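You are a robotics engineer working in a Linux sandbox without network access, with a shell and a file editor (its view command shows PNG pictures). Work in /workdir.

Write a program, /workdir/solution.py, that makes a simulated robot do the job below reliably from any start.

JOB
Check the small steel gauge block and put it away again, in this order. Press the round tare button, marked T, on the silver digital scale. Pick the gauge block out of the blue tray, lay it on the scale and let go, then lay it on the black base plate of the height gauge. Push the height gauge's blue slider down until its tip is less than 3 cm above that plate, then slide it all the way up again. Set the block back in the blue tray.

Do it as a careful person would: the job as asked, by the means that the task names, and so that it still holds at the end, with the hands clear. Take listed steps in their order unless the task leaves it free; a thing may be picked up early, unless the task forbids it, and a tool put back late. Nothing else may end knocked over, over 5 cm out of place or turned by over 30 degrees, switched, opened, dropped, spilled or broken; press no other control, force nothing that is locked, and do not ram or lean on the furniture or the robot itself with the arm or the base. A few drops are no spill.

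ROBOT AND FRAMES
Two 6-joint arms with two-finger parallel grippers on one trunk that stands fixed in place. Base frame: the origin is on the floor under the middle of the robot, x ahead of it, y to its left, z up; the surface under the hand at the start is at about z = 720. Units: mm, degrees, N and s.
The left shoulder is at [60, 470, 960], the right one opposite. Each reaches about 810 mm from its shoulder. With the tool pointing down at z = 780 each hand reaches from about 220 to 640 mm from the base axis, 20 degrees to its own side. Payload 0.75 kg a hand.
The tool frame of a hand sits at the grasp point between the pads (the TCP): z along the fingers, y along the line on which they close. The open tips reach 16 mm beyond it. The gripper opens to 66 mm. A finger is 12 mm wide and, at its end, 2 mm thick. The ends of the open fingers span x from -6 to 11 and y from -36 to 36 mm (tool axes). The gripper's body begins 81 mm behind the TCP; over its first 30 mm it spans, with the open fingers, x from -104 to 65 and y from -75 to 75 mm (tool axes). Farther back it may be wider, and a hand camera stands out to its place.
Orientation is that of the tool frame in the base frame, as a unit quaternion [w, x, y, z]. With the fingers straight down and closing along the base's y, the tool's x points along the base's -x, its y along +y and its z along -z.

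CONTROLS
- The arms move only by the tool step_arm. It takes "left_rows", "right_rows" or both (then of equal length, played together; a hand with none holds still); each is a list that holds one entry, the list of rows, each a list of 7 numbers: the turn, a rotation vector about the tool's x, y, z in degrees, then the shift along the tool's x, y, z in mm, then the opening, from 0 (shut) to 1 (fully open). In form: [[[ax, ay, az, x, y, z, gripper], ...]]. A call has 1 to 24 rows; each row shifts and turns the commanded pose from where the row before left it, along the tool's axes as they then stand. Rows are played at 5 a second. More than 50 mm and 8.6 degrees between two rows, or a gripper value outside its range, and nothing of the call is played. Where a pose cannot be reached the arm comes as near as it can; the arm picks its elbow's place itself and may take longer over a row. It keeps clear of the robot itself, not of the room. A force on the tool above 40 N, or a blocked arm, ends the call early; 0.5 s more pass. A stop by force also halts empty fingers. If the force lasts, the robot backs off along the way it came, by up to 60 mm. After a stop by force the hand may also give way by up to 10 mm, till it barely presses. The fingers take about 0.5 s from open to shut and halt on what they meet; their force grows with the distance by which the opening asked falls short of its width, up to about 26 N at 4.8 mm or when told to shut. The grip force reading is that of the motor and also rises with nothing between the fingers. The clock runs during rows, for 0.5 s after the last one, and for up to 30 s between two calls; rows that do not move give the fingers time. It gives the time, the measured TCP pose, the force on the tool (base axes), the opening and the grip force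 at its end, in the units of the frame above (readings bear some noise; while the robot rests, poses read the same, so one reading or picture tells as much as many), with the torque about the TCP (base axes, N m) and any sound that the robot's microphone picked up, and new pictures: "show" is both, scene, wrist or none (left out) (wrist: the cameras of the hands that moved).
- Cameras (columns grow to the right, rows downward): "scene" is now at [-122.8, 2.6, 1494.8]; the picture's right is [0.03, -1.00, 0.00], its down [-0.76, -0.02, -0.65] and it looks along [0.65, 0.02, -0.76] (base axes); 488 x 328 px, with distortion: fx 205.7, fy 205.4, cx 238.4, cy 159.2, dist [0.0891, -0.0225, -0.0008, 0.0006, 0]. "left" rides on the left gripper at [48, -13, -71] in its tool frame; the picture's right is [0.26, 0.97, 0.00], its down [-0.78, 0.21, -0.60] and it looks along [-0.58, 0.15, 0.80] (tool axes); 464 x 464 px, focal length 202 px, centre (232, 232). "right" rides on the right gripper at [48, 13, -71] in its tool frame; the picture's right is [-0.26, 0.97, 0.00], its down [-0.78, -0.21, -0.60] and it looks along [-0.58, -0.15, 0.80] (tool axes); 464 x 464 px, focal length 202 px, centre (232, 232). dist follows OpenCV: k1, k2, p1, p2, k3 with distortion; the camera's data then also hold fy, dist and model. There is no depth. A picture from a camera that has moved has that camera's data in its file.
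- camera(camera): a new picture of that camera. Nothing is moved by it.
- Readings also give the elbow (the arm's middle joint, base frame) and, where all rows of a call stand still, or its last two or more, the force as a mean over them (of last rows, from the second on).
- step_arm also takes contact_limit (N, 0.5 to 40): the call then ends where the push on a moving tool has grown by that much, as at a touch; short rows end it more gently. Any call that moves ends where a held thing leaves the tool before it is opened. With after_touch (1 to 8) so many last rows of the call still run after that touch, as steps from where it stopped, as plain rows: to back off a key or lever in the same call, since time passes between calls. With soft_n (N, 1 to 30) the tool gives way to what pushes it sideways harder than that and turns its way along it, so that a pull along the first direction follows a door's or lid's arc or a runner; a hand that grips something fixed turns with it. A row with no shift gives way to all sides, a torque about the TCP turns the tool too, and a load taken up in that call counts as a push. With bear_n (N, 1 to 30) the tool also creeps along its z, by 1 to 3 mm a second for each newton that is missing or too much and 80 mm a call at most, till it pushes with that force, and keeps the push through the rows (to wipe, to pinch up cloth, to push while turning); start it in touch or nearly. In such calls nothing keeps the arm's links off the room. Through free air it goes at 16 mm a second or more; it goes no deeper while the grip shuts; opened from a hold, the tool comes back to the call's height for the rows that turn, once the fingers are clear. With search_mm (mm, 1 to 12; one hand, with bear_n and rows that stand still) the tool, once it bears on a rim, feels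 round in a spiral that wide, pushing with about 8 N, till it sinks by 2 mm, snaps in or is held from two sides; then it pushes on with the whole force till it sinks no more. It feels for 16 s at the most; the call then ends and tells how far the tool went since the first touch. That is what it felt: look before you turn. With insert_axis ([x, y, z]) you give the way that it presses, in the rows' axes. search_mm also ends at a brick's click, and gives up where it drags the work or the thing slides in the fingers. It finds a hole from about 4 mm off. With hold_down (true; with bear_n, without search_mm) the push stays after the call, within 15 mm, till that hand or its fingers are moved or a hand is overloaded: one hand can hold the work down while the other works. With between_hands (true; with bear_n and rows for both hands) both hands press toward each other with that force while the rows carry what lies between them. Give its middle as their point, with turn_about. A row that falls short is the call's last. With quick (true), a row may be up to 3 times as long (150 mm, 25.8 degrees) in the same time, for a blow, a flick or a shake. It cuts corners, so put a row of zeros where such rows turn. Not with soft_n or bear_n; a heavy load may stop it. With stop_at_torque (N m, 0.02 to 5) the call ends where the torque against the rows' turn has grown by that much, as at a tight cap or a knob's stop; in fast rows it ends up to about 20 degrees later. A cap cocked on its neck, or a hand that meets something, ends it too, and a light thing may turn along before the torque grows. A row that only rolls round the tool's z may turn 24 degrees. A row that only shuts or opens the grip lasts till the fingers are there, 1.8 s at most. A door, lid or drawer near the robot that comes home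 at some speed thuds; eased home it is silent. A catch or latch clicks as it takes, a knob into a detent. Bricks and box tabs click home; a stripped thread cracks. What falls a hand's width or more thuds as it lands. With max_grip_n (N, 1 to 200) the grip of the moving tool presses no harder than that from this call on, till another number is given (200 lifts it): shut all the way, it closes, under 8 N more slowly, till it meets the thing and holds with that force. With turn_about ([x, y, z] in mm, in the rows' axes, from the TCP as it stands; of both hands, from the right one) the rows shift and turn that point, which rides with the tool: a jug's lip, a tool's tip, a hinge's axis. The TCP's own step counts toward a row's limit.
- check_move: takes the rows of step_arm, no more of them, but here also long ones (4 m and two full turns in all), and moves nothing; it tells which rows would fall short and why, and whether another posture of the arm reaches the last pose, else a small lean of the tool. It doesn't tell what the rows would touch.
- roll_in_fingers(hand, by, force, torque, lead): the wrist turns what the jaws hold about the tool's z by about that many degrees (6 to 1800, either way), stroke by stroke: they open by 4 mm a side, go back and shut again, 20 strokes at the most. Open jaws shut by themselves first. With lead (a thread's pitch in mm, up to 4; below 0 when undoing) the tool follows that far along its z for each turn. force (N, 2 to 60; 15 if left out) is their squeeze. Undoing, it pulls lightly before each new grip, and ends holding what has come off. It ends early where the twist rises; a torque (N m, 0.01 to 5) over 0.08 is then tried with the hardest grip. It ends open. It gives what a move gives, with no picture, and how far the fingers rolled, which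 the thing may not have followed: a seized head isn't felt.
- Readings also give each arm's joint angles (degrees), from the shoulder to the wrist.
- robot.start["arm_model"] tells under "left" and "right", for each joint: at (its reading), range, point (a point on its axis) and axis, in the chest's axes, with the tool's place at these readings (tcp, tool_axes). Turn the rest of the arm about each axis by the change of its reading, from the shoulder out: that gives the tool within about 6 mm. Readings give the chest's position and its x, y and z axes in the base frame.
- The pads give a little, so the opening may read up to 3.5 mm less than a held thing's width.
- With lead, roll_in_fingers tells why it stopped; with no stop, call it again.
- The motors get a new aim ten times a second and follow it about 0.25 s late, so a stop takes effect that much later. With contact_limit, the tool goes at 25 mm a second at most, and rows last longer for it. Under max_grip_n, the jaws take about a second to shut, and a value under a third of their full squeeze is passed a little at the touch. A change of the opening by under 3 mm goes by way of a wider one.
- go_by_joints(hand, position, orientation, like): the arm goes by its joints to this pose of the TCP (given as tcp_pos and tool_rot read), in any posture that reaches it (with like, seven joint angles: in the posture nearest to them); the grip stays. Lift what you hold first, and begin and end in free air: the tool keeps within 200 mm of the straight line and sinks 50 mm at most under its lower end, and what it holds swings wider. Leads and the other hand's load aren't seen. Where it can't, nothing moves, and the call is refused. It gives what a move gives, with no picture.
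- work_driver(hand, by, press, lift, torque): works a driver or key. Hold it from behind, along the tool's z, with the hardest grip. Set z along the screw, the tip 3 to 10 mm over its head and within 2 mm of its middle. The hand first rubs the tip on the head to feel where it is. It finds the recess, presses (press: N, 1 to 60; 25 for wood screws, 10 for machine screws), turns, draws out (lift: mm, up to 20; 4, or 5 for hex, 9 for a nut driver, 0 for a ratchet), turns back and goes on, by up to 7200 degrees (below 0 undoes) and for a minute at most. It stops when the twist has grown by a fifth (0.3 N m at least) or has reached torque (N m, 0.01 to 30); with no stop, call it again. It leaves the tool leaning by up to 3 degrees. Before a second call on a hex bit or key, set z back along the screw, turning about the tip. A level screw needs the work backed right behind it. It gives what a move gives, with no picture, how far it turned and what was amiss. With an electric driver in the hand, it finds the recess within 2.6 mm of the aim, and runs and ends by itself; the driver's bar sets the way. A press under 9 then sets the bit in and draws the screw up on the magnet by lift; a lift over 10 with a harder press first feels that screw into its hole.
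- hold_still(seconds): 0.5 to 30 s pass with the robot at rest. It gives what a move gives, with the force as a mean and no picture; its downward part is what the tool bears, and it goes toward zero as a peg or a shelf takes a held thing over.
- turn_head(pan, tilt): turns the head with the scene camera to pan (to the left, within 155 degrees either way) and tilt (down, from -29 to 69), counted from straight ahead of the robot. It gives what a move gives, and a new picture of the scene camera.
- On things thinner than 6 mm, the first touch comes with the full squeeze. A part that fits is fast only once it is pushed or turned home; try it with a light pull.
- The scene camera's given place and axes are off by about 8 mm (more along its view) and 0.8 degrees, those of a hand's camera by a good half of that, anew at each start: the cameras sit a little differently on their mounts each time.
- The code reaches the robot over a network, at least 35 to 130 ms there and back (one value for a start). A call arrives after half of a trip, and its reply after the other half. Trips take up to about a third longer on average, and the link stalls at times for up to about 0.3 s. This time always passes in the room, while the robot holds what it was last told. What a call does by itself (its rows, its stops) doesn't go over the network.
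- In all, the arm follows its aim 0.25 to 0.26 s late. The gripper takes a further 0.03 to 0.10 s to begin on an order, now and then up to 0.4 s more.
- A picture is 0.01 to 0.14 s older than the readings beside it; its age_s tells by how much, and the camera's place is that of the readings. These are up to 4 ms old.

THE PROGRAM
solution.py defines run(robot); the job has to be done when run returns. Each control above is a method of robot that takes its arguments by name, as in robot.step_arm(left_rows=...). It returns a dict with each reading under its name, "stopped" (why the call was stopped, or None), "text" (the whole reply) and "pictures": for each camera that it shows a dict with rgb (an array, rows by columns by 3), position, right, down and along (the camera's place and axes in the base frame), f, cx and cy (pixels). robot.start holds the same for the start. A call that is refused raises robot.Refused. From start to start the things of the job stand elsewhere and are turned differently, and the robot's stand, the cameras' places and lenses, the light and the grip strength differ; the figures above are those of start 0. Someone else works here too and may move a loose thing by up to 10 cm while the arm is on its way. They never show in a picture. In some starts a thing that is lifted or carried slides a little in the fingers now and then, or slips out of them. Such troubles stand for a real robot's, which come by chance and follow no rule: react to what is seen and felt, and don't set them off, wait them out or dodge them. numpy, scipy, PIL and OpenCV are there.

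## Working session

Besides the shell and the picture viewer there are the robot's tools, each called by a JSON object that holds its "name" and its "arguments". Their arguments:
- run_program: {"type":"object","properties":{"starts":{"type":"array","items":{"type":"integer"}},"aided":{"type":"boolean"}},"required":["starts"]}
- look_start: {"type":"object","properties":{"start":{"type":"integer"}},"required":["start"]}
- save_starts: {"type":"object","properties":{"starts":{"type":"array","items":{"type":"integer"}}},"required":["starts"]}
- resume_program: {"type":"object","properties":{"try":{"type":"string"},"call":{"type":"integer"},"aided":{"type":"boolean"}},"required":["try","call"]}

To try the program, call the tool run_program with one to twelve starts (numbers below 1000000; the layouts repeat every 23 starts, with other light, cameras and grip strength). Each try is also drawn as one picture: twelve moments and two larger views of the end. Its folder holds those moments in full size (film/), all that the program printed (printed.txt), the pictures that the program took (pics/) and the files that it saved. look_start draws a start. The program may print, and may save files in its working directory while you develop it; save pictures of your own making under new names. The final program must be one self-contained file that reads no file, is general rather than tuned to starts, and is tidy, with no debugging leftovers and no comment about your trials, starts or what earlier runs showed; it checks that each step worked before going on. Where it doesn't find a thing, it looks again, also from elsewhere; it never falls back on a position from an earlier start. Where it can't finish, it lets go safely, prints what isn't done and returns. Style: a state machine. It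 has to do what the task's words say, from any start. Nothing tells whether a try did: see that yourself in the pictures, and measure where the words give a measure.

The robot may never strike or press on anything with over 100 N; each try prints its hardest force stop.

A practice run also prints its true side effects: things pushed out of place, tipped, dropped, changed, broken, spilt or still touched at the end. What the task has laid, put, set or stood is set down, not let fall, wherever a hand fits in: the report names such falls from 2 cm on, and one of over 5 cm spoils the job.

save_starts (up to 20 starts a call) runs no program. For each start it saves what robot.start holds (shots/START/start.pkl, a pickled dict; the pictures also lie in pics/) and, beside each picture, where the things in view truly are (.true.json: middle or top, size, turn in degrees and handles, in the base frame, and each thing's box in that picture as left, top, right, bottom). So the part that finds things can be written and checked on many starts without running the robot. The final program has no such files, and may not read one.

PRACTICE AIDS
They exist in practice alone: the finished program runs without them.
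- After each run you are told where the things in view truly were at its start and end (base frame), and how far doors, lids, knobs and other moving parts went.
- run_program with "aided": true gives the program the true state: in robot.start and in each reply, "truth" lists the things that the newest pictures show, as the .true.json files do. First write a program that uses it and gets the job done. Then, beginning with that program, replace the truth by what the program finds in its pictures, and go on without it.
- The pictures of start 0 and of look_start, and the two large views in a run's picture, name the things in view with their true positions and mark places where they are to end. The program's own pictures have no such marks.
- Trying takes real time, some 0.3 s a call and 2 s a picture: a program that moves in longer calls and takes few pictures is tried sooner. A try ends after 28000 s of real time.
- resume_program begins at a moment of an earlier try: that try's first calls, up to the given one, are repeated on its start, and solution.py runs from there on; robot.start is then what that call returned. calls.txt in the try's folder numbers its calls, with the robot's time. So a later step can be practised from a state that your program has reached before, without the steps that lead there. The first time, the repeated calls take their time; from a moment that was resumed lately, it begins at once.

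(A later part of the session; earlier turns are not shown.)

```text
plate_far left t 42.0 cmd [435. 275. 860.] err [-1.2 -0.7  0.8] rot [-0.2  0.1 -0.2] F [-3.4, 0.6, 4.5] w 19.8 None [29.8, 10.3, 0.0, 123.4, -13.8, 19.1, 21.8]
plate_near left t 43.4 cmd [475. 275. 810.] err [-2.1 -0.7  0.3] rot [-0.2  0.1  0.1] F [-9.8, 2.8, 5.4] w 19.8 None [26.7, 22.3, 0.0, 117.2, -13.8, 13.1, 19.6]
gauge_far left t 45.1 cmd [435. 275. 920.] err [ 1.   0.4 -8.7] rot [0.2 0.6 0.3] F [9.9, -4.7, -4.4] w 65.8 None [29.5, 4.5, 0.0, 119.1, -9.1, 29.8, 16.7]
gauge_high left t 46.9 cmd [ 435.  275. 1080.] err [-1.3  0.4 -0.7] rot [-0.2  0.   0. ] F [-12.4, 6.1, -8.2] w 65.8 None [28.1, 5.4, 0.0, 80.3, -1.3, 84.4, 8.2]

start 5: the program ran to its end; ended at 38 s after 23 calls; force stops 0; side effects: none; picture: runs/004_start5/film.png
truly, at the start (base frame, mm): digital scale tare button middle [322.0, -371.0, 739.0], slid to -0.0 (shut 0.0, open 2.0); gauge block middle [464.0, -181.0, 728.0], turned -135.0 degrees; digital scale pan top [434.0, -406.0, 738.0], turned -135.0 degrees; height gauge plate top [653.0, -229.0, 760.0], turned -135.0 degrees; gauge slider middle [713.0, -293.0, 908.0], slid to 1.5 (shut 0.0, open 90.0); parts tray top [464.0, -181.0, 724.0], turned -45.0 degrees; milled part middle [735.0, 571.0, 946.0], turned -135.0 degrees; digital scale middle [422.0, -393.0, 729.0], turned -135.0 degrees; milled part middle [819.0, 486.0, 976.0], turned -135.0 degrees
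truly, at the end (base frame, mm): digital scale tare button middle [322.0, -371.0, 739.0], slid to -0.0 (shut 0.0, open 2.0); gauge block middle [464.0, -181.0, 728.0], turned -135.0 degrees; digital scale pan top [434.0, -406.0, 738.0], turned -135.0 degrees; height gauge plate top [653.0, -229.0, 760.0], turned -135.0 degrees; gauge slider middle [713.0, -293.0, 908.0], slid to 1.5 (shut 0.0, open 90.0); parts tray top [464.0, -181.0, 724.0], turned -45.0 degrees; digital scale middle [422.0, -393.0, 729.0], turned -135.0 degrees; aluminium blank middle [475.0, -595.0, 732.0], turned -132.0 degrees; parts tray middle [464.0, -181.0, 737.0], turned -45.0 degrees; chip brush middle [651.0, -453.0, 728.0], turned -129.0 degrees; sanding block middle [668.0, -583.0, 735.0], turned -127.0 degrees; milled part middle [393.0, -761.0, 732.0], turned -139.0 degrees; height gauge middle [673.0, -248.0, 858.0], turned -135.0 degrees
truly, parts that move: digital scale tare button slides from 0 (shut) to 2 (open) mm: -0 at the start, -0 to -0 on the way, -0 at the end; gauge slider slides from 0 (shut) to 90 (open) mm: 1.5 at the start, 1.5 to 1.5 on the way, 1.5 at the end
] w 66.3 None [12.9, -2.5, 0.0, 108.0, -2.1, 64.4, 13.9]
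btn_mid right t 14.4 cmd [ 321.9 -371.2  831. ] err [4.6 1.9 4.5] rot [ 0.1 -0.4 -0.1] F [1.7, -0.4, 7.7] w 66.3 None [25.1, -2.2, 0.0, 143.4, -14.8, 25.4, 37.8]
btn_near right t 15.8 cmd [ 321.9 -371.2  791. ] err [4.8 1.8 3.9] rot [ 0.2 -0.9  0. ] F [1.5, 0.6, 7.0] w 0.1 None [25.2, 6.5, 0.0, 145.3, -25.7, 15.2, 49.3]
 right t 17.5 cmd [ 321.9 -371.2  941. ] err [-3.4 -1.3 -6.7] rot [-0.7  1.1 -0.6] F [2.9, -0.1, -11.2] w 66.0 None [25.5, -17.7, 0.0, 134.5, -8.7, 51.3, 30.7]
 right t 19.7 cmd [ 330. -470. 1120.] err [-3.7  0.8 -0.4] rot [ 0.3 -0.1  0.1] F [-10.3, 1.0, -9.5] w 66.0 None [0.0, -16.7, 0.0, 96.1, 0.3, 100.4, -0.1]
 right t 22.4 cmd [ 464. -181. 1060.] err [ 0.2 -2.8  1.1] rot [-0.4  0.  -0.4] F [-17.0, -12.8, -8.8] w 66.0 None [34.7, 21.4, 0.0, 60.9, 1.4, 88.2, -9.8]
tray_far right t 24.4 cmd [ 485.2 -159.8  890. ] err [ 3.4 -0.9  5.2] rot [-0.3 -0.4 -0.1] F [1.9, 1.1, 5.9] w 66.0 None [35.0, 28.8, 0.0, 82.0, 2.6, 54.3, -11.2]
tray_near right t 26.0 cmd [ 464. -181.  790.] err [2.6 2.5 4.6] rot [ 0.1 -0.5  0.2] F [2.8, 1.5, 5.9] w 50.1 None [33.6, 30.1, 0.0, 106.9, 19.2, 16.0, -29.0]
 right t 27.3 cmd [ 464. -181.  850.] err [ -5.8  -4.  -19.9] rot [-1.5  1.8  0. ] F [-0.5, -1.0, -10.2] w 20.0 None [33.5, 24.6, 0.0, 106.7, 12.7, 24.0, -22.0]
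pan_far right t 29.5 cmd [ 402.  -397.3  850. ] err [ 0.3  1.2 -5.8] rot [-0.1  1.2  0.2] F [13.0, 3.8, -6.6] w 20.0 None [12.1, 2.6, 0.0, 138.8, 0.8, 11.8, -0.8]
pan_near right t 30.8 cmd [ 402.  -397.3  790. ] err [3.7 0.6 5.6] rot [ 0.2 -0.8 -0. ] F [3.2, 1.0, 8.3] w 20.0 None [12.0, 12.7, 0.0, 140.9, -0.7, -2.2, 0.6]
 right t 32.0 cmd [ 464. -181.  860.] err [ -59.3 -207.1  -63.9] rot [ 0.7 -0.2  0.1] F [-10.4, -2.7, 4.3] w 20.0 None [13.4, 12.7, 0.0, 140.4, 5.3, -1.4, -3.8]
plate_far right t 33.3 cmd [ 580.7 -184.5  860. ] err [-165.8 -202.8  -64.4] rot [ 0.7 -0.1  6.8] F [-10.2, -1.8, 4.1] w 20.0 None [13.2, 13.9, 0.0, 138.3, 7.5, -0.4, -6.0]
plate_near right t 34.1 cmd [ 609.  -212.8  810. ] err [-192.2 -175.3  -18.6] rot [0.6 0.1 6.5] F [-10.8, -2.1, 7.1] w 20.0 None [12.9, 15.0, 0.0, 137.7, 8.1, -0.5, -6.6]
gauge_far right t 35.4 cmd [ 580.7 -184.5  920. ] err [-163.5 -203.8 -128.5] rot [0.5 0.2 6.8] F [-3.8, -0.1, 2.3] w 66.1 None [12.9, 15.0, 0.0, 137.7, 8.6, -0.5, -7.4]
gauge_high right t 37.6 cmd [ 531.4 -213.1 1047.9] err [-162.7 -208.6 -136.8] rot [0.4 1.4 6.7] F [1.2, 1.5, -11.2] w 66.1 None [8.2, -6.3, 0.0, 127.6, 1.4, 50.0, -4.3]

start 6: the program ran to its end; ended at 42 s after 23 calls; force stops 0; side effects: none; picture: runs/004_start6/film.png
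truly, at the start (base frame, mm): digital scale tare button middle [434.0, 86.0, 739.0], slid to -0.0 (shut 0.0, open 2.0); gauge block middle [400.0, 321.0, 728.0], turned -90.0 degrees; digital scale pan top [538.0, 141.0, 738.0], turned -90.0 degrees; height gauge plate top [568.0, 421.0, 760.0], turned -90.0 degrees; gauge slider middle [655.0, 418.0, 908.0], slid to 1.5 (shut 0.0, open 90.0); parts tray top [400.0, 321.0, 724.0], turned 0.0 degrees; parts tray middle [400.0, 321.0, 737.0], turned 0.0 degrees; height gauge middle [595.0, 421.0, 858.0], turned -90.0 degrees
truly, at the end (base frame, mm): gauge block middle [400.0, 321.0, 728.0], turned -90.0 degrees; digital scale pan top [538.0, 141.0, 738.0], turned -90.0 degrees; height gauge plate top [568.0, 421.0, 760.0], turned -90.0 degrees; gauge slider middle [655.0, 418.0, 908.0], slid to 1.5 (shut 0.0, open 90.0); parts tray top [400.0, 321.0, 724.0], turned 0.0 degrees; height gauge middle [595.0, 421.0, 858.0], turned -90.0 degrees; parts tray middle [400.0, 321.0, 737.0], turned 0.0 degrees; digital scale middle [520.0, 141.0, 729.0], turned -90.0 degrees; wiping cloth middle [605.0, 630.0, 730.0], turned -87.0 degrees
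truly, parts that move: digital scale tare button slides from 0 (shut) to 2 (open) mm: -0 at the start, -0 to -0 on the way, -0 at the end; gauge slider slides from 0 (shut) to 90 (open) mm: 1.5 at the start, 1.5 to 1.5 on the way, 1.5 at the end
 0.1, 100.3, 0.0]
scale_far left t 14.0 cmd [520. 141. 980.] err [1.1 1.1 0.3] rot [ 0.4 -0.2  0.2] F [-21.0, 14.3, -7.4] w 66.0 None [35.0, 38.3, 0.0, 48.2, 1.2, 83.8, -9.9]
btn_mid left t 16.0 cmd [434.  86. 831.] err [ 2.5  3.5 -1.1] rot [ 0.8 -0.2 -0.1] F [5.4, -4.8, 3.1] w 66.0 None [45.6, 35.6, 0.0, 83.6, -1.1, 46.3, 1.0]
btn_near left t 17.2 cmd [434.  86. 791.] err [3.7 2.2 5.1] rot [ 0.2 -0.7 -0.1] F [1.9, -2.1, 6.3] w 0.0 None [45.6, 39.0, 0.0, 84.8, -1.2, 40.9, 1.2]
 left t 18.9 cmd [434.  86. 941.] err [  0.6   6.1 -23.7] rot [2.4 1.2 0. ] F [1.0, 0.4, -9.6] w 65.8 None [45.6, 29.6, 0.0, 75.8, -1.1, 62.3, 1.0]
 left t 22.1 cmd [ 330.  470. 1120.] err [ 1.5 -0.8 -6. ] rot [0.  1.  0.1] F [1.7, -1.3, -7.8] w 65.8 None [0.2, -15.2, 0.0, 95.9, 0.0, 100.3, 0.2]
 left t 24.1 cmd [ 400.  321. 1060.] err [-2.7  1.1  0.7] rot [ 0.4 -0.1  0.2] F [-9.8, 5.8, -3.9] w 65.8 None [26.3, -4.3, 0.0, 95.5, -4.9, 80.0, 26.8]
tray_far left t 26.1 cmd [430. 321. 890.] err [0.7 0.1 5.7] rot [ 0.  -0.8 -0.3] F [1.4, -1.2, 6.7] w 65.8 None [25.2, 7.3, 0.0, 115.4, -9.7, 43.4, 31.1]
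tray_near left t 27.8 cmd [400. 321. 790.] err [5.5 1.4 5.5] rot [ 0.1 -1.2  0.4] F [-0.1, -0.5, 4.4] w 50.1 None [30.9, 16.4, 0.0, 134.1, -74.7, 15.3, 102.1]
 left t 29.2 cmd [400. 321. 850.] err [ -1.8   4.6 -10.2] rot [ 1.1  0.9 -0.2] F [1.2, 0.7, -11.5] w 19.9 None [30.9, 7.5, 0.0, 133.2, -42.7, 21.5, 68.0]
pan_far left t 31.4 cmd [503.7 152.6 850. ] err [ 1.4  4.7 -0.4] rot [ 0.4 -0.2  0.2] F [-12.1, 9.3, 1.7] w 19.9 None [35.2, 29.6, 0.0, 93.8, -0.8, 28.7, 0.3]
pan_near left t 32.7 cmd [503.7 152.6 790. ] err [3.  2.7 3. ] rot [ 0.3 -0.3 -0.1] F [0.6, -0.1, 5.0] w 19.9 None [35.3, 36.4, 0.0, 94.6, -0.7, 20.9, 0.1]
 left t 34.9 cmd [400. 321. 860.] err [ 1.   1.3 -7.6] rot [ 0.5  0.6 -0. ] F [11.3, -6.7, -7.8] w 19.9 None [19.6, 4.6, 0.0, 133.7, 25.4, 16.9, -38.8]
plate_far left t 36.9 cmd [485. 401. 860.] err [0.2 0.6 2.7] rot [ 0.3 -0.5 -0.2] F [-12.6, 1.4, 1.3] w 19.9 None [10.3, 11.1, 0.0, 121.9, -7.8, 18.9, 11.4]
plate_near left t 38.3 cmd [525. 401. 810.] err [-1.1  0.   2.5] rot [ 0.3  0.1 -0.2] F [-11.5, 1.7, 5.4] w 19.9 None [9.3, 23.5, 0.0, 114.3, -8.4, 14.5, 11.3]
gauge_far left t 39.9 cmd [485. 401. 920.] err [ 1.1  2.1 -8.7] rot [0.1 0.9 0.5] F [13.2, -2.8, -4.9] w 65.3 None [10.1, 5.7, 0.0, 117.3, -5.0, 30.1, 9.0]
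gauge_high left t 41.6 cmd [ 485.  401. 1080.] err [-2.9  0.1  2. ] rot [ 0.1 -0.5  0.3] F [-14.3, 3.4, -8.3] w 65.3 None [9.7, 6.5, 0.0, 78.3, -0.9, 84.9, 4.6]

start 7: the program ran to its end; ended at 46 s after 23 calls; force stops 0; side effects: none; picture: runs/004_start7/film.png
truly, at the start (base frame, mm): digital scale tare button middle [334.0, -187.0, 739.0], slid to -0.0 (shut 0.0, open 2.0); gauge block middle [300.0, 48.0, 728.0], turned -90.0 degrees; digital scale pan top [438.0, -132.0, 738.0], turned -90.0 degrees; height gauge plate top [468.0, 148.0, 760.0], turned -90.0 degrees; gauge slider middle [555.0, 145.0, 908.0], slid to 1.5 (shut 0.0, open 90.0); parts tray top [300.0, 48.0, 724.0], turned 0.0 degrees; parts tray middle [300.0, 48.0, 737.0], turned 0.0 degrees; digital scale middle [420.0, -132.0, 729.0], turned -90.0 degrees; height gauge middle [495.0, 148.0, 858.0], turned -90.0 degrees
truly, at the end (base frame, mm): digital scale tare button middle [334.0, -187.0, 739.0], slid to -0.0 (shut 0.0, open 2.0); gauge block middle [300.0, 48.0, 728.0], turned -90.0 degrees; digital scale pan top [438.0, -132.0, 738.0], turned -90.0 degrees; height gauge plate top [468.0, 148.0, 760.0], turned -90.0 degrees; gauge slider middle [555.0, 145.0, 908.0], slid to 1.5 (shut 0.0, open 90.0); parts tray top [300.0, 48.0, 724.0], turned 0.0 degrees; height gauge middle [495.0, 148.0, 858.0], turned -90.0 degrees; parts tray middle [300.0, 48.0, 737.0], turned 0.0 degrees; digital scale middle [420.0, -132.0, 729.0], turned -90.0 degrees
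truly, parts that move: digital scale tare button slides from 0 (shut) to 2 (open) mm: -0 at the start, -0 to -0 on the way, -0 at the end; gauge slider slides from 0 (shut) to 90 (open) mm: 1.5 at the start, 1.5 to 1.5 on the way, 1.5 at the end
cmd [ 420. -132.  980.] err [-0.8 -3.   2.4] rot [-0.2  0.4 -0.1] F [-14.0, -11.4, -3.9] w 65.8 None [42.8, 20.5, 0.0, 77.3, 0.6, 72.7, -2.2]
btn_mid right t 19.3 cmd [ 334. -187.  831.] err [ 3.3 -0.1 -4.2] rot [-0.5  0.5  0.3] F [9.5, 8.2, -3.4] w 65.8 None [45.6, 15.2, 0.0, 120.2, -0.1, 30.3, 0.3]
btn_near right t 20.5 cmd [ 334. -187.  791.] err [5.6 3.3 5.8] rot [ 0.7 -0.4  0.1] F [2.9, 2.0, 7.4] w 0.0 None [45.6, 19.7, 0.0, 121.3, 0.2, 23.2, 0.3]
 right t 22.3 cmd [ 334. -187.  941.] err [ -2.7  -2.3 -10.3] rot [-1.1  1.2  0.5] F [-0.4, 0.2, -9.9] w 66.0 None [46.0, 2.8, 0.0, 113.2, -0.1, 50.6, 0.5]
 right t 25.1 cmd [ 330. -470. 1120.] err [-3.7 -1.2 -4.3] rot [1.1 0.  0.1] F [-11.0, 0.6, -9.8] w 66.0 None [-1.1, -16.7, 0.0, 96.9, 1.1, 99.9, -1.0]
 left t 28.7 cmd [ 300.   48. 1060.] err [0.6 2.  2.3] rot [ 0.  -0.   0.5] F [-11.1, 18.1, -10.7] w 66.3 None [58.1, 19.6, 0.0, 63.5, 5.2, 88.5, -31.3]
tray_far left t 30.7 cmd [300.  18. 890.] err [ 3.2 -0.5  7.1] rot [-0.4 -0.3  0.5] F [2.8, -3.4, 5.1] w 66.3 None [58.8, 26.8, 0.0, 85.0, 9.1, 55.2, -35.2]
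tray_near left t 32.3 cmd [300.  48. 790.] err [ 0.6 -3.2  7.6] rot [-0.7 -0.2 -0.3] F [2.8, -3.5, 5.0] w 49.9 None [53.9, 29.9, 0.0, 106.6, 41.4, 25.3, -71.5]
 left t 33.7 cmd [300.  48. 850.] err [ -3.3   5.4 -13.6] rot [1.6 1.  0.2] F [-1.1, 1.6, -9.3] w 20.0 None [53.9, 24.2, 0.0, 106.2, 30.7, 32.0, -59.4]
pan_far left t 35.7 cmd [ 404.  -105.2  848.7] err [2.1 3.  2.2] rot [0.3 0.3 0. ] F [-16.4, 28.5, 0.4] w 20.0 None [58.7, 55.4, 0.0, 44.8, 0.4, 52.2, -0.6]
pan_near left t 37.1 cmd [ 405.8 -108.3  789.9] err [ 3.3  1.4 -0.1] rot [0.4 0.2 0.1] F [-14.3, 25.4, 4.7] w 20.0 None [58.8, 62.2, 0.0, 43.2, 0.2, 47.1, -0.5]
 left t 39.4 cmd [300.  48. 860.] err [ 3.1  3.2 -9.8] rot [1.1 0.7 0.1] F [8.5, -14.2, -5.2] w 20.0 None [60.1, 20.9, 0.0, 108.5, -1.3, 23.9, 2.1]
plate_far left t 41.6 cmd [385. 128. 860.] err [-4.4  4.5 -6.3] rot [ 0.5  0.9 -0.1] F [-4.9, 4.0, -6.7] w 20.0 None [52.5, 19.4, 0.0, 110.2, -29.0, 30.4, 54.9]
plate_near left t 43.0 cmd [425. 128. 810.] err [-3.7  0.8  2.7] rot [-0.3  0.6  0.2] F [-9.7, 10.2, 4.8] w 20.0 None [48.3, 28.4, 0.0, 105.0, -30.7, 25.0, 54.1]
gauge_far left t 44.6 cmd [385. 128. 920.] err [-0.7  2.5 -9.8] rot [1.3 1.  0.5] F [4.6, -5.1, -7.9] w 65.9 None [52.5, 14.2, 0.0, 105.2, -23.0, 40.5, 47.7]
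gauge_high left t 46.4 cmd [ 385.  128. 1080.] err [-4.5  1.9  3.9] rot [-0.1 -0.  -0. ] F [-13.8, 14.5, -11.5] w 65.9 None [48.7, 16.0, 0.0, 64.7, -4.7, 90.4, 28.3]

start 10: the program ran to its end; ended at 41 s after 23 calls; force stops 0; side effects: none; picture: runs/004_start10/film.png
truly, at the start (base frame, mm): digital scale tare button middle [443.0, 170.0, 739.0], slid to -0.0 (shut 0.0, open 2.0); gauge block middle [253.0, 313.0, 728.0], turned -45.0 degrees; digital scale pan top [478.0, 283.0, 738.0], turned -45.0 degrees; height gauge plate top [301.0, 502.0, 760.0], turned -45.0 degrees; gauge slider middle [365.0, 561.0, 908.0], slid to 1.5 (shut 0.0, open 90.0); parts tray top [253.0, 313.0, 724.0], turned 45.0 degrees; height gauge middle [320.0, 521.0, 858.0], turned -45.0 degrees; parts tray middle [253.0, 313.0, 737.0], turned 45.0 degrees
truly, at the end (base frame, mm): digital scale tare button middle [443.0, 170.0, 739.0], slid to -0.0 (shut 0.0, open 2.0); gauge block middle [253.0, 313.0, 728.0], turned -45.0 degrees; digital scale pan top [478.0, 283.0, 738.0], turned -45.0 degrees; height gauge plate top [301.0, 502.0, 760.0], turned -45.0 degrees; gauge slider middle [365.0, 561.0, 908.0], slid to 1.5 (shut 0.0, open 90.0); parts tray top [253.0, 313.0, 724.0], turned 45.0 degrees; height gauge middle [320.0, 521.0, 858.0], turned -45.0 degrees; parts tray middle [253.0, 313.0, 737.0], turned 45.0 degrees; digital scale middle [465.0, 270.0, 729.0], turned -45.0 degrees
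truly, parts that move: digital scale tare button slides from 0 (shut) to 2 (open) mm: -0 at the start, -0 to -0 on the way, -0 at the end; gauge slider slides from 0 (shut) to 90 (open) mm: 1.5 at the start, 1.5 to 1.5 on the way, 1.5 at the end
r [-2.1  1.2 -1.4] rot [0.2 0.7 0.1] F [-15.1, 8.7, -3.3] w 65.9 None [28.2, 13.3, 0.0, 88.7, -4.9, 69.9, 29.6]
btn_mid left t 15.3 cmd [443.2 170.9 831. ] err [ 2.8 -0.7  3.9] rot [-0.  -0.4  0.2] F [3.4, -3.5, 4.8] w 65.9 None [42.0, 29.1, 0.0, 94.4, -14.4, 45.8, 51.2]
btn_near left t 16.5 cmd [443.2 170.9 791. ] err [ 2.2 -2.1  3.6] rot [ 0.2 -0.2  0.1] F [1.3, -1.4, 5.3] w 0.0 None [42.2, 33.8, 0.0, 95.2, -15.9, 40.9, 53.4]
 left t 18.2 cmd [443.2 170.9 941. ] err [ -1.    2.6 -19.5] rot [1.9 1.7 0.1] F [-2.4, 2.0, -9.7] w 65.8 None [42.0, 22.4, 0.0, 86.8, -11.5, 62.7, 46.5]
 left t 21.2 cmd [ 330.  470. 1120.] err [ 2.6 -1.5 -8.9] rot [ 0.   1.3 -0.2] F [1.5, -1.7, -10.9] w 65.8 None [0.3, -14.8, 0.0, 96.1, 0.0, 100.1, 0.1]
 left t 23.6 cmd [ 253.  313. 1060.] err [ 1.1 -1.  -0.6] rot [0.6 0.3 0.1] F [9.3, -5.7, 7.3] w 65.8 None [38.4, -26.8, 0.0, 116.5, 0.9, 81.0, -6.6]
tray_far left t 25.6 cmd [274.2 291.8 890. ] err [ 2.6 -2.8  5.5] rot [-0.  -0.6  0.1] F [1.5, -1.8, 8.6] w 65.8 None [39.0, -13.5, 0.0, 139.8, 2.0, 38.3, -7.4]
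tray_near left t 26.9 cmd [253. 313. 790.] err [ 9.1 -9.9 32.1] rot [ 2.5  1.9 -0.2] F [3.6, -0.4, 5.6] w 49.8 None [37.3, -5.5, 0.0, 156.0, 31.5, 5.8, -38.8]
 left t 28.4 cmd [253. 313. 850.] err [ 5.1 -6.1 20.3] rot [ 3.6  3.5 -0.3] F [-0.1, 0.5, -14.0] w 19.9 None [37.0, -17.9, 0.0, 152.2, 8.0, 23.1, -15.0]
pan_far left t 30.4 cmd [447.2 279.4 850. ] err [ 3.6 -7.  16.5] rot [ 2.7  2.6 -0.2] F [-12.8, 6.9, 0.0] w 19.9 None [27.5, 12.7, 0.0, 116.9, -3.6, 26.0, 3.5]
pan_near left t 31.8 cmd [447.2 279.4 790. ] err [ 7.4 -7.  23.4] rot [ 2.5  2.  -0.3] F [2.5, -2.5, 5.8] w 19.9 None [27.3, 20.3, 0.0, 118.7, -5.5, 16.1, 5.4]
 left t 34.0 cmd [253. 313. 860.] err [12.  -7.5 26.8] rot [2.9 2.5 0.1] F [11.5, -8.7, -4.8] w 19.9 None [45.8, -19.5, 0.0, 149.8, -19.8, 28.4, 34.9]
plate_far left t 36.6 cmd [256.5 429.7 860. ] err [ 11.2 -10.5  33.4] rot [ 2.8  2.7 -0.3] F [9.1, -6.3, -5.3] w 19.9 None [37.0, -24.8, 0.0, 153.1, -35.1, 47.0, 83.9]
plate_near left t 38.0 cmd [284.8 458.  810. ] err [12.2 -7.6 38.2] rot [ 2.4  1.9 -0.1] F [0.1, -3.2, 7.4] w 19.9 None [22.8, -12.9, 0.0, 156.1, -49.8, 28.8, 89.5]
gauge_far left t 39.6 cmd [256.5 429.7 920. ] err [11.2 -8.9 31.3] rot [3.1 3.2 0. ] F [3.0, 1.6, -11.6] w 66.2 None [36.6, -32.6, 0.0, 145.2, -28.8, 61.0, 73.3]
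gauge_high left t 41.4 cmd [ 256.5  429.7 1080. ] err [ 18.3 -17.5  31.8] rot [ 2.6  2.3 -0.2] F [-9.9, 2.0, -11.3] w 66.2 None [23.1, -27.7, 0.0, 107.1, -9.0, 97.1, 46.2]

start 14: the program ran to its end; ended at 45 s after 23 calls; force stops 0; side effects: none; picture: runs/004_start14/film.png
truly, at the start (base frame, mm): digital scale tare button middle [245.0, -156.0, 739.0], slid to -0.0 (shut 0.0, open 2.0); gauge block middle [387.0, 34.0, 728.0], turned -135.0 degrees; digital scale pan top [358.0, -191.0, 738.0], turned -135.0 degrees; height gauge plate top [577.0, -14.0, 760.0], turned -135.0 degrees; gauge slider middle [636.0, -78.0, 908.0], slid to 1.5 (shut 0.0, open 90.0); parts tray top [387.0, 34.0, 724.0], turned -45.0 degrees; digital scale middle [345.0, -178.0, 729.0], turned -135.0 degrees; parts tray middle [387.0, 34.0, 737.0], turned -45.0 degrees; aluminium blank middle [398.0, -380.0, 732.0], turned -132.0 degrees; chip brush middle [575.0, -238.0, 728.0], turned -129.0 degrees
truly, at the end (base frame, mm): digital scale tare button middle [245.0, -156.0, 739.0], slid to -0.0 (shut 0.0, open 2.0); gauge block middle [387.0, 34.0, 728.0], turned -135.0 degrees; digital scale pan top [358.0, -191.0, 738.0], turned -135.0 degrees; height gauge plate top [577.0, -14.0, 760.0], turned -135.0 degrees; gauge slider middle [636.0, -78.0, 908.0], slid to 1.5 (shut 0.0, open 90.0); parts tray top [387.0, 34.0, 724.0], turned -45.0 degrees; parts tray middle [387.0, 34.0, 737.0], turned -45.0 degrees; digital scale middle [345.0, -178.0, 729.0], turned -135.0 degrees; height gauge middle [596.0, -33.0, 858.0], turned -135.0 degrees; chip brush middle [575.0, -238.0, 728.0], turned -129.0 degrees; aluminium blank middle [398.0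, -380.0, 732.0], turned -132.0 degrees
truly, parts that move: digital scale tare button slides from 0 (shut) to 2 (open) mm: -0 at the start, -0 to -0 on the way, -0 at the end; gauge slider slides from 0 (shut) to 90 (open) mm: 1.5 at the start, 1.5 to 1.5 on the way, 1.5 at the end
65.6 None [49.4, 5.9, 0.0, 98.6, -7.8, 69.6, 51.8]
btn_mid right t 17.7 cmd [ 244.9 -156.2  831. ] err [2.6 0.6 6.3] rot [ 0.5 -0.4 -0.1] F [2.0, 3.9, 7.2] w 65.6 None [66.7, 13.0, 0.0, 121.2, -21.4, 41.2, 82.4]
btn_near right t 18.9 cmd [ 244.9 -156.2  791. ] err [1.9 0.9 6. ] rot [ 0.6 -0.6  0.2] F [1.0, 4.0, 5.9] w 0.2 None [66.9, 18.9, 0.0, 122.7, -25.5, 34.3, 87.4]
 right t 20.6 cmd [ 244.9 -156.2  941. ] err [  0.   -4.  -10.3] rot [-1.4  0.3  0.2] F [-1.3, -1.8, -9.8] w 66.1 None [66.9, 2.6, 0.0, 113.7, -16.2, 60.1, 74.3]
 right t 23.6 cmd [ 330. -470. 1120.] err [-1.  -2.1 -1.7] rot [ 0.7  0.  -0.1] F [-10.0, 1.4, -11.5] w 66.1 None [-1.0, -16.2, 0.0, 95.9, 0.7, 100.3, -0.8]
 right t 26.9 cmd [ 358.7  -10.9 1032.2] err [-1.3 -2.3  1.8] rot [-0.2 -0.1 -0.2] F [-14.4, -25.2, -11.9] w 66.1 None [57.8, 34.0, 0.0, 45.3, -2.4, 91.1, 12.7]
tray_far right t 28.9 cmd [401.7  44.9 887.4] err [-3.7 -3.  -0.8] rot [-0.4  0.4  0.2] F [-14.8, -23.3, -0.8] w 66.1 None [57.5, 49.3, 0.0, 46.4, -3.2, 70.2, 13.1]
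tray_near right t 30.4 cmd [387.  34. 790.] err [  0.4  -5.  -11.7] rot [-1.5  0.7  0. ] F [10.1, 17.2, -5.1] w 49.9 None [59.0, 46.9, 0.0, 76.3, -12.8, 31.9, 23.1]
 right t 31.8 cmd [387.  34. 850.] err [ -1.3  -7.8 -21.3] rot [-1.9  0.9 -0.2] F [-2.0, -3.6, -9.3] w 20.0 None [59.0, 41.2, 0.0, 76.2, -11.0, 38.0, 21.1]
pan_far right t 34.0 cmd [ 330.6 -192.5  850. ] err [-2.2  1.1 -5. ] rot [-0.4  0.6 -0.3] F [8.0, 11.1, -5.0] w 20.0 None [46.2, 7.7, 0.0, 131.4, -1.3, 13.8, 1.9]
pan_near right t 35.4 cmd [ 330.6 -192.5  790. ] err [0.8 2.8 4. ] rot [ 0.3 -0.3  0.1] F [2.8, 2.6, 6.5] w 20.0 None [46.0, 17.0, 0.0, 133.0, -1.3, 1.5, 1.4]
 right t 37.8 cmd [387.  34. 860.] err [-0.1 -3.5 -1.5] rot [-0.3 -0.3 -0.4] F [-11.0, -18.5, 0.0] w 20.0 None [59.1, 38.4, 0.0, 76.0, -10.9, 38.9, 20.4]
plate_far right t 39.9 cmd [487.    7.1 856.4] err [-1.  -0.6  0.1] rot [-0.1  0.3  0.2] F [-13.3, -18.5, 1.8] w 20.0 None [54.6, 54.8, 0.0, 44.9, -23.3, 63.5, 56.7]
plate_near right t 41.3 cmd [519.7 -12.8 809.1] err [-0.5  0.2  1.5] rot [-0.   0.3 -0.2] F [-11.2, -13.3, 3.7] w 20.0 None [50.8, 59.6, 0.0, 44.4, -23.2, 58.1, 55.2]
gauge_far right t 42.9 cmd [ 4.814e+02 -8.000e-01  9.113e+02] err [ -1.4  -4.3 -24.3] rot [-1.9  1.3 -0.1] F [5.2, 5.7, -7.0] w 66.1 None [54.4, 51.1, 0.0, 45.8, -22.7, 68.0, 54.9]
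gauge_high right t 44.6 cmd [ 425.1  -65.  1019.1] err [ -1.6   1.8 -20. ] rot [-1.7  1.4  0.3] F [-2.1, -3.1, -9.0] w 66.1 None [50.8, 37.7, 0.0, 45.5, -7.1, 92.0, 44.9]

start 20: the program ran to its end; ended at 44 s after 23 calls; force stops 0; side effects: none; picture: runs/004_start20/film.png
truly, at the start (base frame, mm): digital scale tare button middle [324.0, -35.0, 739.0], slid to -0.0 (shut 0.0, open 2.0); gauge block middle [290.0, 200.0, 728.0], turned -90.0 degrees; digital scale pan top [428.0, 20.0, 738.0], turned -90.0 degrees; height gauge plate top [458.0, 300.0, 760.0], turned -90.0 degrees; gauge slider middle [545.0, 297.0, 908.0], slid to 1.5 (shut 0.0, open 90.0); parts tray top [290.0, 200.0, 724.0], turned 0.0 degrees; parts tray middle [290.0, 200.0, 737.0], turned 0.0 degrees; height gauge middle [485.0, 300.0, 858.0], turned -90.0 degrees; milled part middle [650.0, -260.0, 732.0], turned -94.0 degrees
truly, at the end (base frame, mm): digital scale tare button middle [324.0, -35.0, 739.0], slid to -0.0 (shut 0.0, open 2.0); gauge block middle [290.0, 200.0, 728.0], turned -90.0 degrees; digital scale pan top [428.0, 20.0, 738.0], turned -90.0 degrees; height gauge plate top [458.0, 300.0, 760.0], turned -90.0 degrees; gauge slider middle [545.0, 297.0, 908.0], slid to 1.5 (shut 0.0, open 90.0); parts tray top [290.0, 200.0, 724.0], turned 0.0 degrees; height gauge middle [485.0, 300.0, 858.0], turned -90.0 degrees; parts tray middle [290.0, 200.0, 737.0], turned 0.0 degrees; digital scale middle [410.0, 20.0, 729.0], turned -90.0 degrees
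truly, parts that move: digital scale tare button slides from 0 (shut) to 2 (open) mm: -0 at the start, -0 to -0 on the way, -0 at the end; gauge slider slides from 0 (shut) to 90 (open) mm: 1.5 at the start, 1.5 to 1.5 on the way, 1.5 at the end
md [395.   -1.4 970. ] err [-1.1 -2.9 -1.7] rot [-0.6 -0.3 -0.5] F [-14.8, -22.6, -5.7] w 66.0 None [55.2, 40.6, 0.0, 46.3, -2.3, 83.6, 10.7]
btn_mid right t 16.5 cmd [324. -35. 831.] err [ -0.6  -6.4 -18.4] rot [-2.4  0.5 -0.1] F [10.3, 16.8, -5.1] w 66.0 None [60.3, 33.3, 0.0, 91.4, -6.8, 43.5, 19.6]
btn_near right t 17.7 cmd [324. -35. 791.] err [ 2.4 -1.4  3. ] rot [-0.4 -0.7 -0.2] F [2.9, 4.0, 5.7] w 0.2 None [60.3, 35.3, 0.0, 92.5, -7.6, 38.0, 20.7]
 right t 19.4 cmd [324. -35. 941.] err [  0.1  -4.9 -22.3] rot [-2.5  0.4 -0.4] F [0.3, -0.9, -9.7] w 65.5 None [60.3, 24.5, 0.0, 84.0, -5.6, 59.7, 17.7]
 right t 22.8 cmd [ 330. -470. 1120.] err [-0.9  0.3 -2.9] rot [0.1 0.  0.1] F [-5.8, 0.9, -9.7] w 65.5 None [0.0, -16.1, 0.0, 96.2, 0.1, 100.1, -0.1]
 left t 26.4 cmd [ 290.  200. 1060.] err [-2.   4.   0.7] rot [ 0.4 -0.1  0.3] F [-8.7, 9.6, -6.2] w 66.1 None [45.6, -6.5, 0.0, 97.9, 6.7, 81.7, -44.7]
tray_far left t 28.3 cmd [290. 170. 890.] err [ 2.3 -0.6  4.8] rot [-0.1 -0.6  0.2] F [2.0, -0.2, 6.8] w 66.1 None [47.2, 5.5, 0.0, 117.9, 13.6, 45.8, -51.2]
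tray_near left t 29.9 cmd [290. 200. 790.] err [ 3.5 -4.   5.9] rot [-0.2 -0.6 -0.3] F [2.2, -2.1, 5.4] w 50.3 None [37.7, 16.4, 0.0, 133.3, 63.0, 24.6, -109.9]
 left t 31.3 cmd [290. 200. 850.] err [-3.6  2.1 -9.6] rot [1.2 1.  0.1] F [0.4, -1.3, -8.7] w 20.0 None [37.7, 7.6, 0.0, 132.7, 44.8, 31.3, -89.2]
pan_far left t 33.5 cmd [397.7  35.8 850. ] err [-0.4  2.4  0.7] rot [ 0.2 -0.1 -0.1] F [-10.6, 13.6, 1.9] w 20.0 None [52.0, 30.1, 0.0, 92.6, -0.2, 29.4, -0.1]
pan_near left t 34.8 cmd [397.7  35.8 790. ] err [1.6 0.4 4.6] rot [-0.1 -0.3 -0.1] F [2.1, -3.4, 6.3] w 20.0 None [52.0, 36.8, 0.0, 93.5, -0.4, 21.5, 0.1]
 left t 37.0 cmd [290. 200. 860.] err [ 0.  -0.1 -5.4] rot [ 0.7  0.3 -0.2] F [6.2, -10.6, -8.2] w 20.0 None [48.7, 1.3, 0.0, 137.7, 6.6, 13.8, -9.8]
plate_far left t 39.0 cmd [375. 280. 860.] err [-1.2 -1.   1.7] rot [-0.1 -0.4 -0.3] F [-8.9, 6.2, 2.0] w 20.0 None [35.2, 2.2, 0.0, 135.0, -25.4, 16.8, 37.6]
plate_near left t 40.3 cmd [415. 280. 810.] err [-1.6 -0.8  2.9] rot [ 0.3 -0.  -0.1] F [-9.3, 4.9, 6.5] w 20.0 None [31.0, 15.2, 0.0, 129.4, -34.0, 9.6, 43.1]
gauge_far left t 41.9 cmd [375. 280. 920.] err [ -0.5  -1.2 -10. ] rot [ 0.7  1.1 -0.1] F [2.8, -1.6, -9.6] w 65.8 None [35.0, -4.2, 0.0, 129.9, -14.2, 29.3, 25.6]
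gauge_high left t 43.7 cmd [ 375.  280. 1080.] err [-0.3 -1.2 -0.5] rot [ 0.1 -0.4 -0.1] F [-10.7, 6.3, -10.0] w 65.8 None [32.5, -4.9, 0.0, 92.6, -2.3, 82.4, 12.4]

start 31: the program ran to its end; ended at 45 s after 23 calls; force stops 0; side effects: none; picture: runs/004_start31/film.png
truly, at the start (base frame, mm): digital scale tare button middle [384.0, -156.0, 739.0], slid to -0.0 (shut 0.0, open 2.0); gauge block middle [350.0, 79.0, 728.0], turned -90.0 degrees; digital scale pan top [488.0, -101.0, 738.0], turned -90.0 degrees; height gauge plate top [518.0, 179.0, 760.0], turned -90.0 degrees; gauge slider middle [605.0, 176.0, 908.0], slid to 1.5 (shut 0.0, open 90.0); parts tray top [350.0, 79.0, 724.0], turned 0.0 degrees; parts tray middle [350.0, 79.0, 737.0], turned 0.0 degrees; height gauge middle [545.0, 179.0, 858.0], turned -90.0 degrees; digital scale middle [470.0, -101.0, 729.0], turned -90.0 degrees
truly, at the end (base frame, mm): digital scale tare button middle [384.0, -156.0, 739.0], slid to -0.0 (shut 0.0, open 2.0); gauge block middle [350.0, 79.0, 728.0], turned -90.0 degrees; digital scale pan top [488.0, -101.0, 738.0], turned -90.0 degrees; height gauge plate top [518.0, 179.0, 760.0], turned -90.0 degrees; gauge slider middle [605.0, 176.0, 908.0], slid to 1.5 (shut 0.0, open 90.0); parts tray top [350.0, 79.0, 724.0], turned 0.0 degrees; height gauge middle [545.0, 179.0, 858.0], turned -90.0 degrees; parts tray middle [350.0, 79.0, 737.0], turned 0.0 degrees; digital scale middle [470.0, -101.0, 729.0], turned -90.0 degrees
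truly, parts that move: digital scale tare button slides from 0 (shut) to 2 (open) mm: -0 at the start, -0 to -0 on the way, -0 at the end; gauge slider slides from 0 (shut) to 90 (open) mm: 1.5 at the start, 1.5 to 1.5 on the way, 1.5 at the end
70. -101.  980.] err [ 0.2 -2.8  1.7] rot [ 0.2  0.2 -0.5] F [-17.9, -15.1, -6.2] w 66.0 None [41.5, 33.6, 0.0, 56.0, 0.6, 80.4, -2.2]
btn_mid right t 18.4 cmd [ 384. -156.  831.] err [-2.  -2.2 -8.1] rot [-0.6  1.  -0.2] F [10.0, 9.8, -5.5] w 66.0 None [44.0, 23.2, 0.0, 107.4, 0.5, 35.6, -0.4]
btn_near right t 19.5 cmd [ 384. -156.  791.] err [2.  1.4 7.1] rot [ 0.7 -0.4 -0.1] F [2.5, 1.6, 5.4] w 0.3 None [44.0, 26.5, 0.0, 108.3, 0.5, 29.6, -0.4]
 right t 21.3 cmd [ 384. -156.  941.] err [ -3.6  -3.1 -11.7] rot [-0.9  1.4 -0.1] F [-1.3, -0.9, -8.8] w 66.0 None [44.0, 12.6, 0.0, 100.2, 0.4, 53.8, -0.2]
 right t 24.3 cmd [ 330. -470. 1120.] err [ 0.6  0.1 -6.9] rot [ 1.1  1.5 -0.1] F [1.0, 1.8, -9.0] w 66.0 None [-0.8, -15.1, 0.0, 96.0, 1.1, 100.6, -0.6]
 left t 27.9 cmd [ 350.   79. 1060.] err [0.7 1.6 2.4] rot [ 0.2 -0.7  0.3] F [-13.4, 17.0, -9.6] w 65.5 None [51.0, 20.4, 0.0, 62.2, 5.6, 89.4, -38.5]
tray_far left t 29.9 cmd [350.  49. 890.] err [3.7 1.  6.4] rot [ 0.3 -0.7  0.5] F [2.3, -2.4, 6.9] w 65.5 None [51.7, 27.3, 0.0, 84.1, 10.2, 56.8, -42.6]
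tray_near left t 31.4 cmd [350.  79. 790.] err [ 2.7 -2.2  7.5] rot [-0.3 -0.5 -0.2] F [2.2, -2.9, 6.9] w 49.5 None [45.7, 31.0, 0.0, 104.2, 40.8, 29.9, -77.9]
 left t 32.8 cmd [350.  79. 850.] err [ -2.7   4.7 -15.9] rot [1.4 0.9 0. ] F [-1.3, 0.7, -10.4] w 19.4 None [45.7, 25.8, 0.0, 103.9, 33.3, 35.9, -68.9]
pan_far left t 35.0 cmd [450.9 -74.4 848.6] err [2.1 2.6 0.9] rot [ 0.5 -0.1  0.1] F [-10.0, 15.5, 2.0] w 19.4 None [54.1, 55.8, 0.0, 44.4, -0.3, 52.3, -0.2]
pan_near left t 36.4 cmd [453.  -77.4 789.9] err [2.3 2.3 2.2] rot [ 0.5 -0.1  0.1] F [-9.3, 13.2, 5.2] w 19.4 None [54.1, 61.5, 0.0, 44.4, -0.3, 46.4, -0.1]
 left t 38.4 cmd [350.  79. 860.] err [ -0.4   0.1 -12.1] rot [1.5 0.6 0.1] F [9.0, -13.7, -6.4] w 19.4 None [53.4, 21.6, 0.0, 107.8, 0.2, 24.3, -1.1]
plate_far left t 40.4 cmd [435. 159. 860.] err [-2.2  1.6 -4.5] rot [ 0.7  0.4 -0.3] F [-7.5, 6.9, -2.5] w 19.4 None [44.3, 21.2, 0.0, 107.1, -24.0, 28.8, 42.7]
plate_near left t 41.7 cmd [475. 159. 810.] err [-1.1  0.9  2.5] rot [0.4 0.1 0.3] F [-11.4, 8.3, 5.1] w 19.4 None [40.6, 30.7, 0.0, 100.7, -24.3, 24.4, 40.8]
gauge_far left t 43.3 cmd [435. 159. 920.] err [  1.    0.9 -11. ] rot [0.7 0.6 0.3] F [11.8, -10.6, -5.6] w 65.5 None [44.1, 16.2, 0.0, 102.7, -18.7, 37.8, 36.9]
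gauge_high left t 45.1 cmd [ 435.  159. 1080.] err [-1.8  0.3  2.8] rot [ 0.1 -0.2  0.2] F [-16.2, 13.6, -12.2] w 65.5 None [41.4, 20.0, 0.0, 58.9, -3.8, 91.7, 21.1]

start 36: the program ran to its end; ended at 41 s after 23 calls; force stops 0; side effects: none; picture: runs/004_start36/film.png
truly, at the start (base frame, mm): digital scale tare button middle [384.0, 94.0, 739.0], slid to -0.0 (shut 0.0, open 2.0); gauge block middle [350.0, 329.0, 728.0], turned -90.0 degrees; digital scale pan top [488.0, 149.0, 738.0], turned -90.0 degrees; height gauge plate top [518.0, 429.0, 760.0], turned -90.0 degrees; gauge slider middle [605.0, 426.0, 908.0], slid to 1.5 (shut 0.0, open 90.0); parts tray top [350.0, 329.0, 724.0], turned 0.0 degrees; parts tray middle [350.0, 329.0, 737.0], turned 0.0 degrees; height gauge middle [545.0, 429.0, 858.0], turned -90.0 degrees
truly, at the end (base frame, mm): gauge block middle [350.0, 329.0, 728.0], turned -90.0 degrees; digital scale pan top [488.0, 149.0, 738.0], turned -90.0 degrees; height gauge plate top [518.0, 429.0, 760.0], turned -90.0 degrees; gauge slider middle [605.0, 426.0, 908.0], slid to 1.5 (shut 0.0, open 90.0); parts tray top [350.0, 329.0, 724.0], turned 0.0 degrees; height gauge middle [545.0, 429.0, 858.0], turned -90.0 degrees; parts tray middle [350.0, 329.0, 737.0], turned 0.0 degrees; wiping cloth middle [555.0, 630.0, 730.0], turned -87.0 degrees; digital scale middle [470.0, 149.0, 729.0], turned -90.0 degrees
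truly, parts that move: digital scale tare button slides from 0 (shut) to 2 (open) mm: -0 at the start, -0 to -0 on the way, -0 at the end; gauge slider slides from 0 (shut) to 90 (open) mm: 1.5 at the start, 1.5 to 1.5 on the way, 1.5 at the end
 -0.3]
scale_far left t 14.0 cmd [470. 149. 980.] err [-2.9  3.4 -0.5] rot [0.5 0.3 0.4] F [-17.2, 12.9, -4.3] w 65.4 None [37.6, 26.0, 0.0, 69.3, 1.0, 75.4, -7.2]
btn_mid left t 16.0 cmd [384.  94. 831.] err [2.5 0.8 6.4] rot [-0.2 -0.7 -0.2] F [4.1, -2.7, 6.4] w 65.4 None [49.6, 28.2, 0.0, 95.4, -2.4, 40.9, 6.0]
btn_near left t 17.1 cmd [384.  94. 791.] err [2.9 0.3 4.5] rot [-0.2 -0.8 -0.3] F [3.2, -5.0, 5.8] w 0.1 None [49.6, 33.0, 0.0, 96.5, -2.7, 35.0, 6.2]
 left t 18.9 cmd [384.  94. 941.] err [  0.7   2.9 -21.2] rot [1.9 1.2 0.3] F [-0.8, 0.5, -9.4] w 65.3 None [49.6, 22.1, 0.0, 87.5, -1.9, 57.7, 5.5]
 left t 22.1 cmd [ 330.  470. 1120.] err [-0.3  0.7 -6.1] rot [-0.3  1.3  0.1] F [0.6, -1.3, -10.0] w 65.3 None [-0.4, -15.3, 0.0, 96.0, 0.3, 100.6, -0.3]
 left t 23.8 cmd [ 350.  329. 1060.] err [-3.5 -0.7  5.5] rot [-0.4 -0.6  0.1] F [2.3, -0.4, 8.4] w 65.3 None [29.4, -13.7, 0.0, 104.4, -4.9, 80.1, 29.9]
tray_far left t 25.8 cmd [380. 329. 890.] err [0.9 0.2 4.1] rot [-0.5 -0.7  0.1] F [1.8, -1.5, 7.5] w 65.3 None [27.6, -0.5, 0.0, 126.0, -10.4, 40.9, 34.6]
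tray_near left t 27.5 cmd [350. 329. 790.] err [ 6.1 -2.4  6.7] rot [-0.3 -1.   0.3] F [4.0, -1.0, 4.8] w 49.5 None [35.5, 11.3, 0.0, 143.4, -86.3, 16.2, 118.6]
 left t 28.9 cmd [350. 329. 850.] err [-2.8  3.8 -7.5] rot [0.8 0.9 0.3] F [0.5, 2.9, -10.5] w 19.4 None [35.5, 0.2, 0.0, 142.8, -48.2, 21.8, 78.5]
pan_far left t 31.0 cmd [454.3 161.3 850. ] err [-0.1  1.9  0.4] rot [ 0.2 -0.1  0.2] F [-13.2, 9.2, 2.2] w 19.4 None [37.9, 22.8, 0.0, 105.7, -0.6, 23.7, 0.5]
pan_near left t 32.4 cmd [454.3 161.3 790. ] err [ 4.7 -2.   4.5] rot [-0.  -0.4  0.1] F [3.5, -3.0, 6.1] w 19.4 None [38.0, 30.6, 0.0, 105.8, -0.4, 15.2, 0.3]
 left t 34.5 cmd [350. 329. 860.] err [ 1.8 -1.4 -4.1] rot [0.2 0.4 0.1] F [11.6, -7.3, -6.4] w 19.4 None [21.2, -3.3, 0.0, 143.3, 30.0, 15.6, -44.0]
plate_far left t 36.5 cmd [435. 409. 860.] err [-1.9  1.   0.9] rot [-0.1 -0.2  0.1] F [-12.5, 3.5, 1.1] w 19.4 None [10.5, 3.6, 0.0, 133.1, -9.8, 15.4, 14.6]
plate_near left t 37.9 cmd [475. 409. 810.] err [-1.8  0.8  0. ] rot [0.  0.2 0.1] F [-11.7, 2.2, 7.1] w 19.4 None [9.3, 17.4, 0.0, 126.1, -13.6, 9.0, 17.4]
gauge_far left t 39.4 cmd [435. 409. 920.] err [ 1.9  2.6 -5.2] rot [-0.   0.8  0.3] F [10.9, -1.9, -6.2] w 66.1 None [10.1, -3.1, 0.0, 127.6, -5.3, 28.4, 9.7]
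gauge_high left t 41.2 cmd [ 435.  409. 1080.] err [-2.9 -0.1  1.3] rot [-0.1 -0.3  0.1] F [-13.5, 2.0, -10.3] w 66.1 None [9.8, -3.4, 0.0, 90.5, -0.9, 82.7, 5.0]

start 39: the program ran to its end; ended at 46 s after 23 calls; force stops 0; side effects: none; picture: runs/004_start39/film.png
truly, at the start (base frame, mm): digital scale tare button middle [250.0, -151.0, 739.0], slid to -0.0 (shut 0.0, open 2.0); gauge block middle [392.0, 39.0, 728.0], turned -135.0 degrees; digital scale pan top [363.0, -186.0, 738.0], turned -135.0 degrees; height gauge plate top [582.0, -9.0, 760.0], turned -135.0 degrees; gauge slider middle [641.0, -73.0, 908.0], slid to 1.5 (shut 0.0, open 90.0); parts tray top [392.0, 39.0, 724.0], turned -45.0 degrees; parts tray middle [392.0, 39.0, 737.0], turned -45.0 degrees; digital scale middle [350.0, -173.0, 729.0], turned -135.0 degrees; aluminium blank middle [403.0, -375.0, 732.0], turned -132.0 degrees
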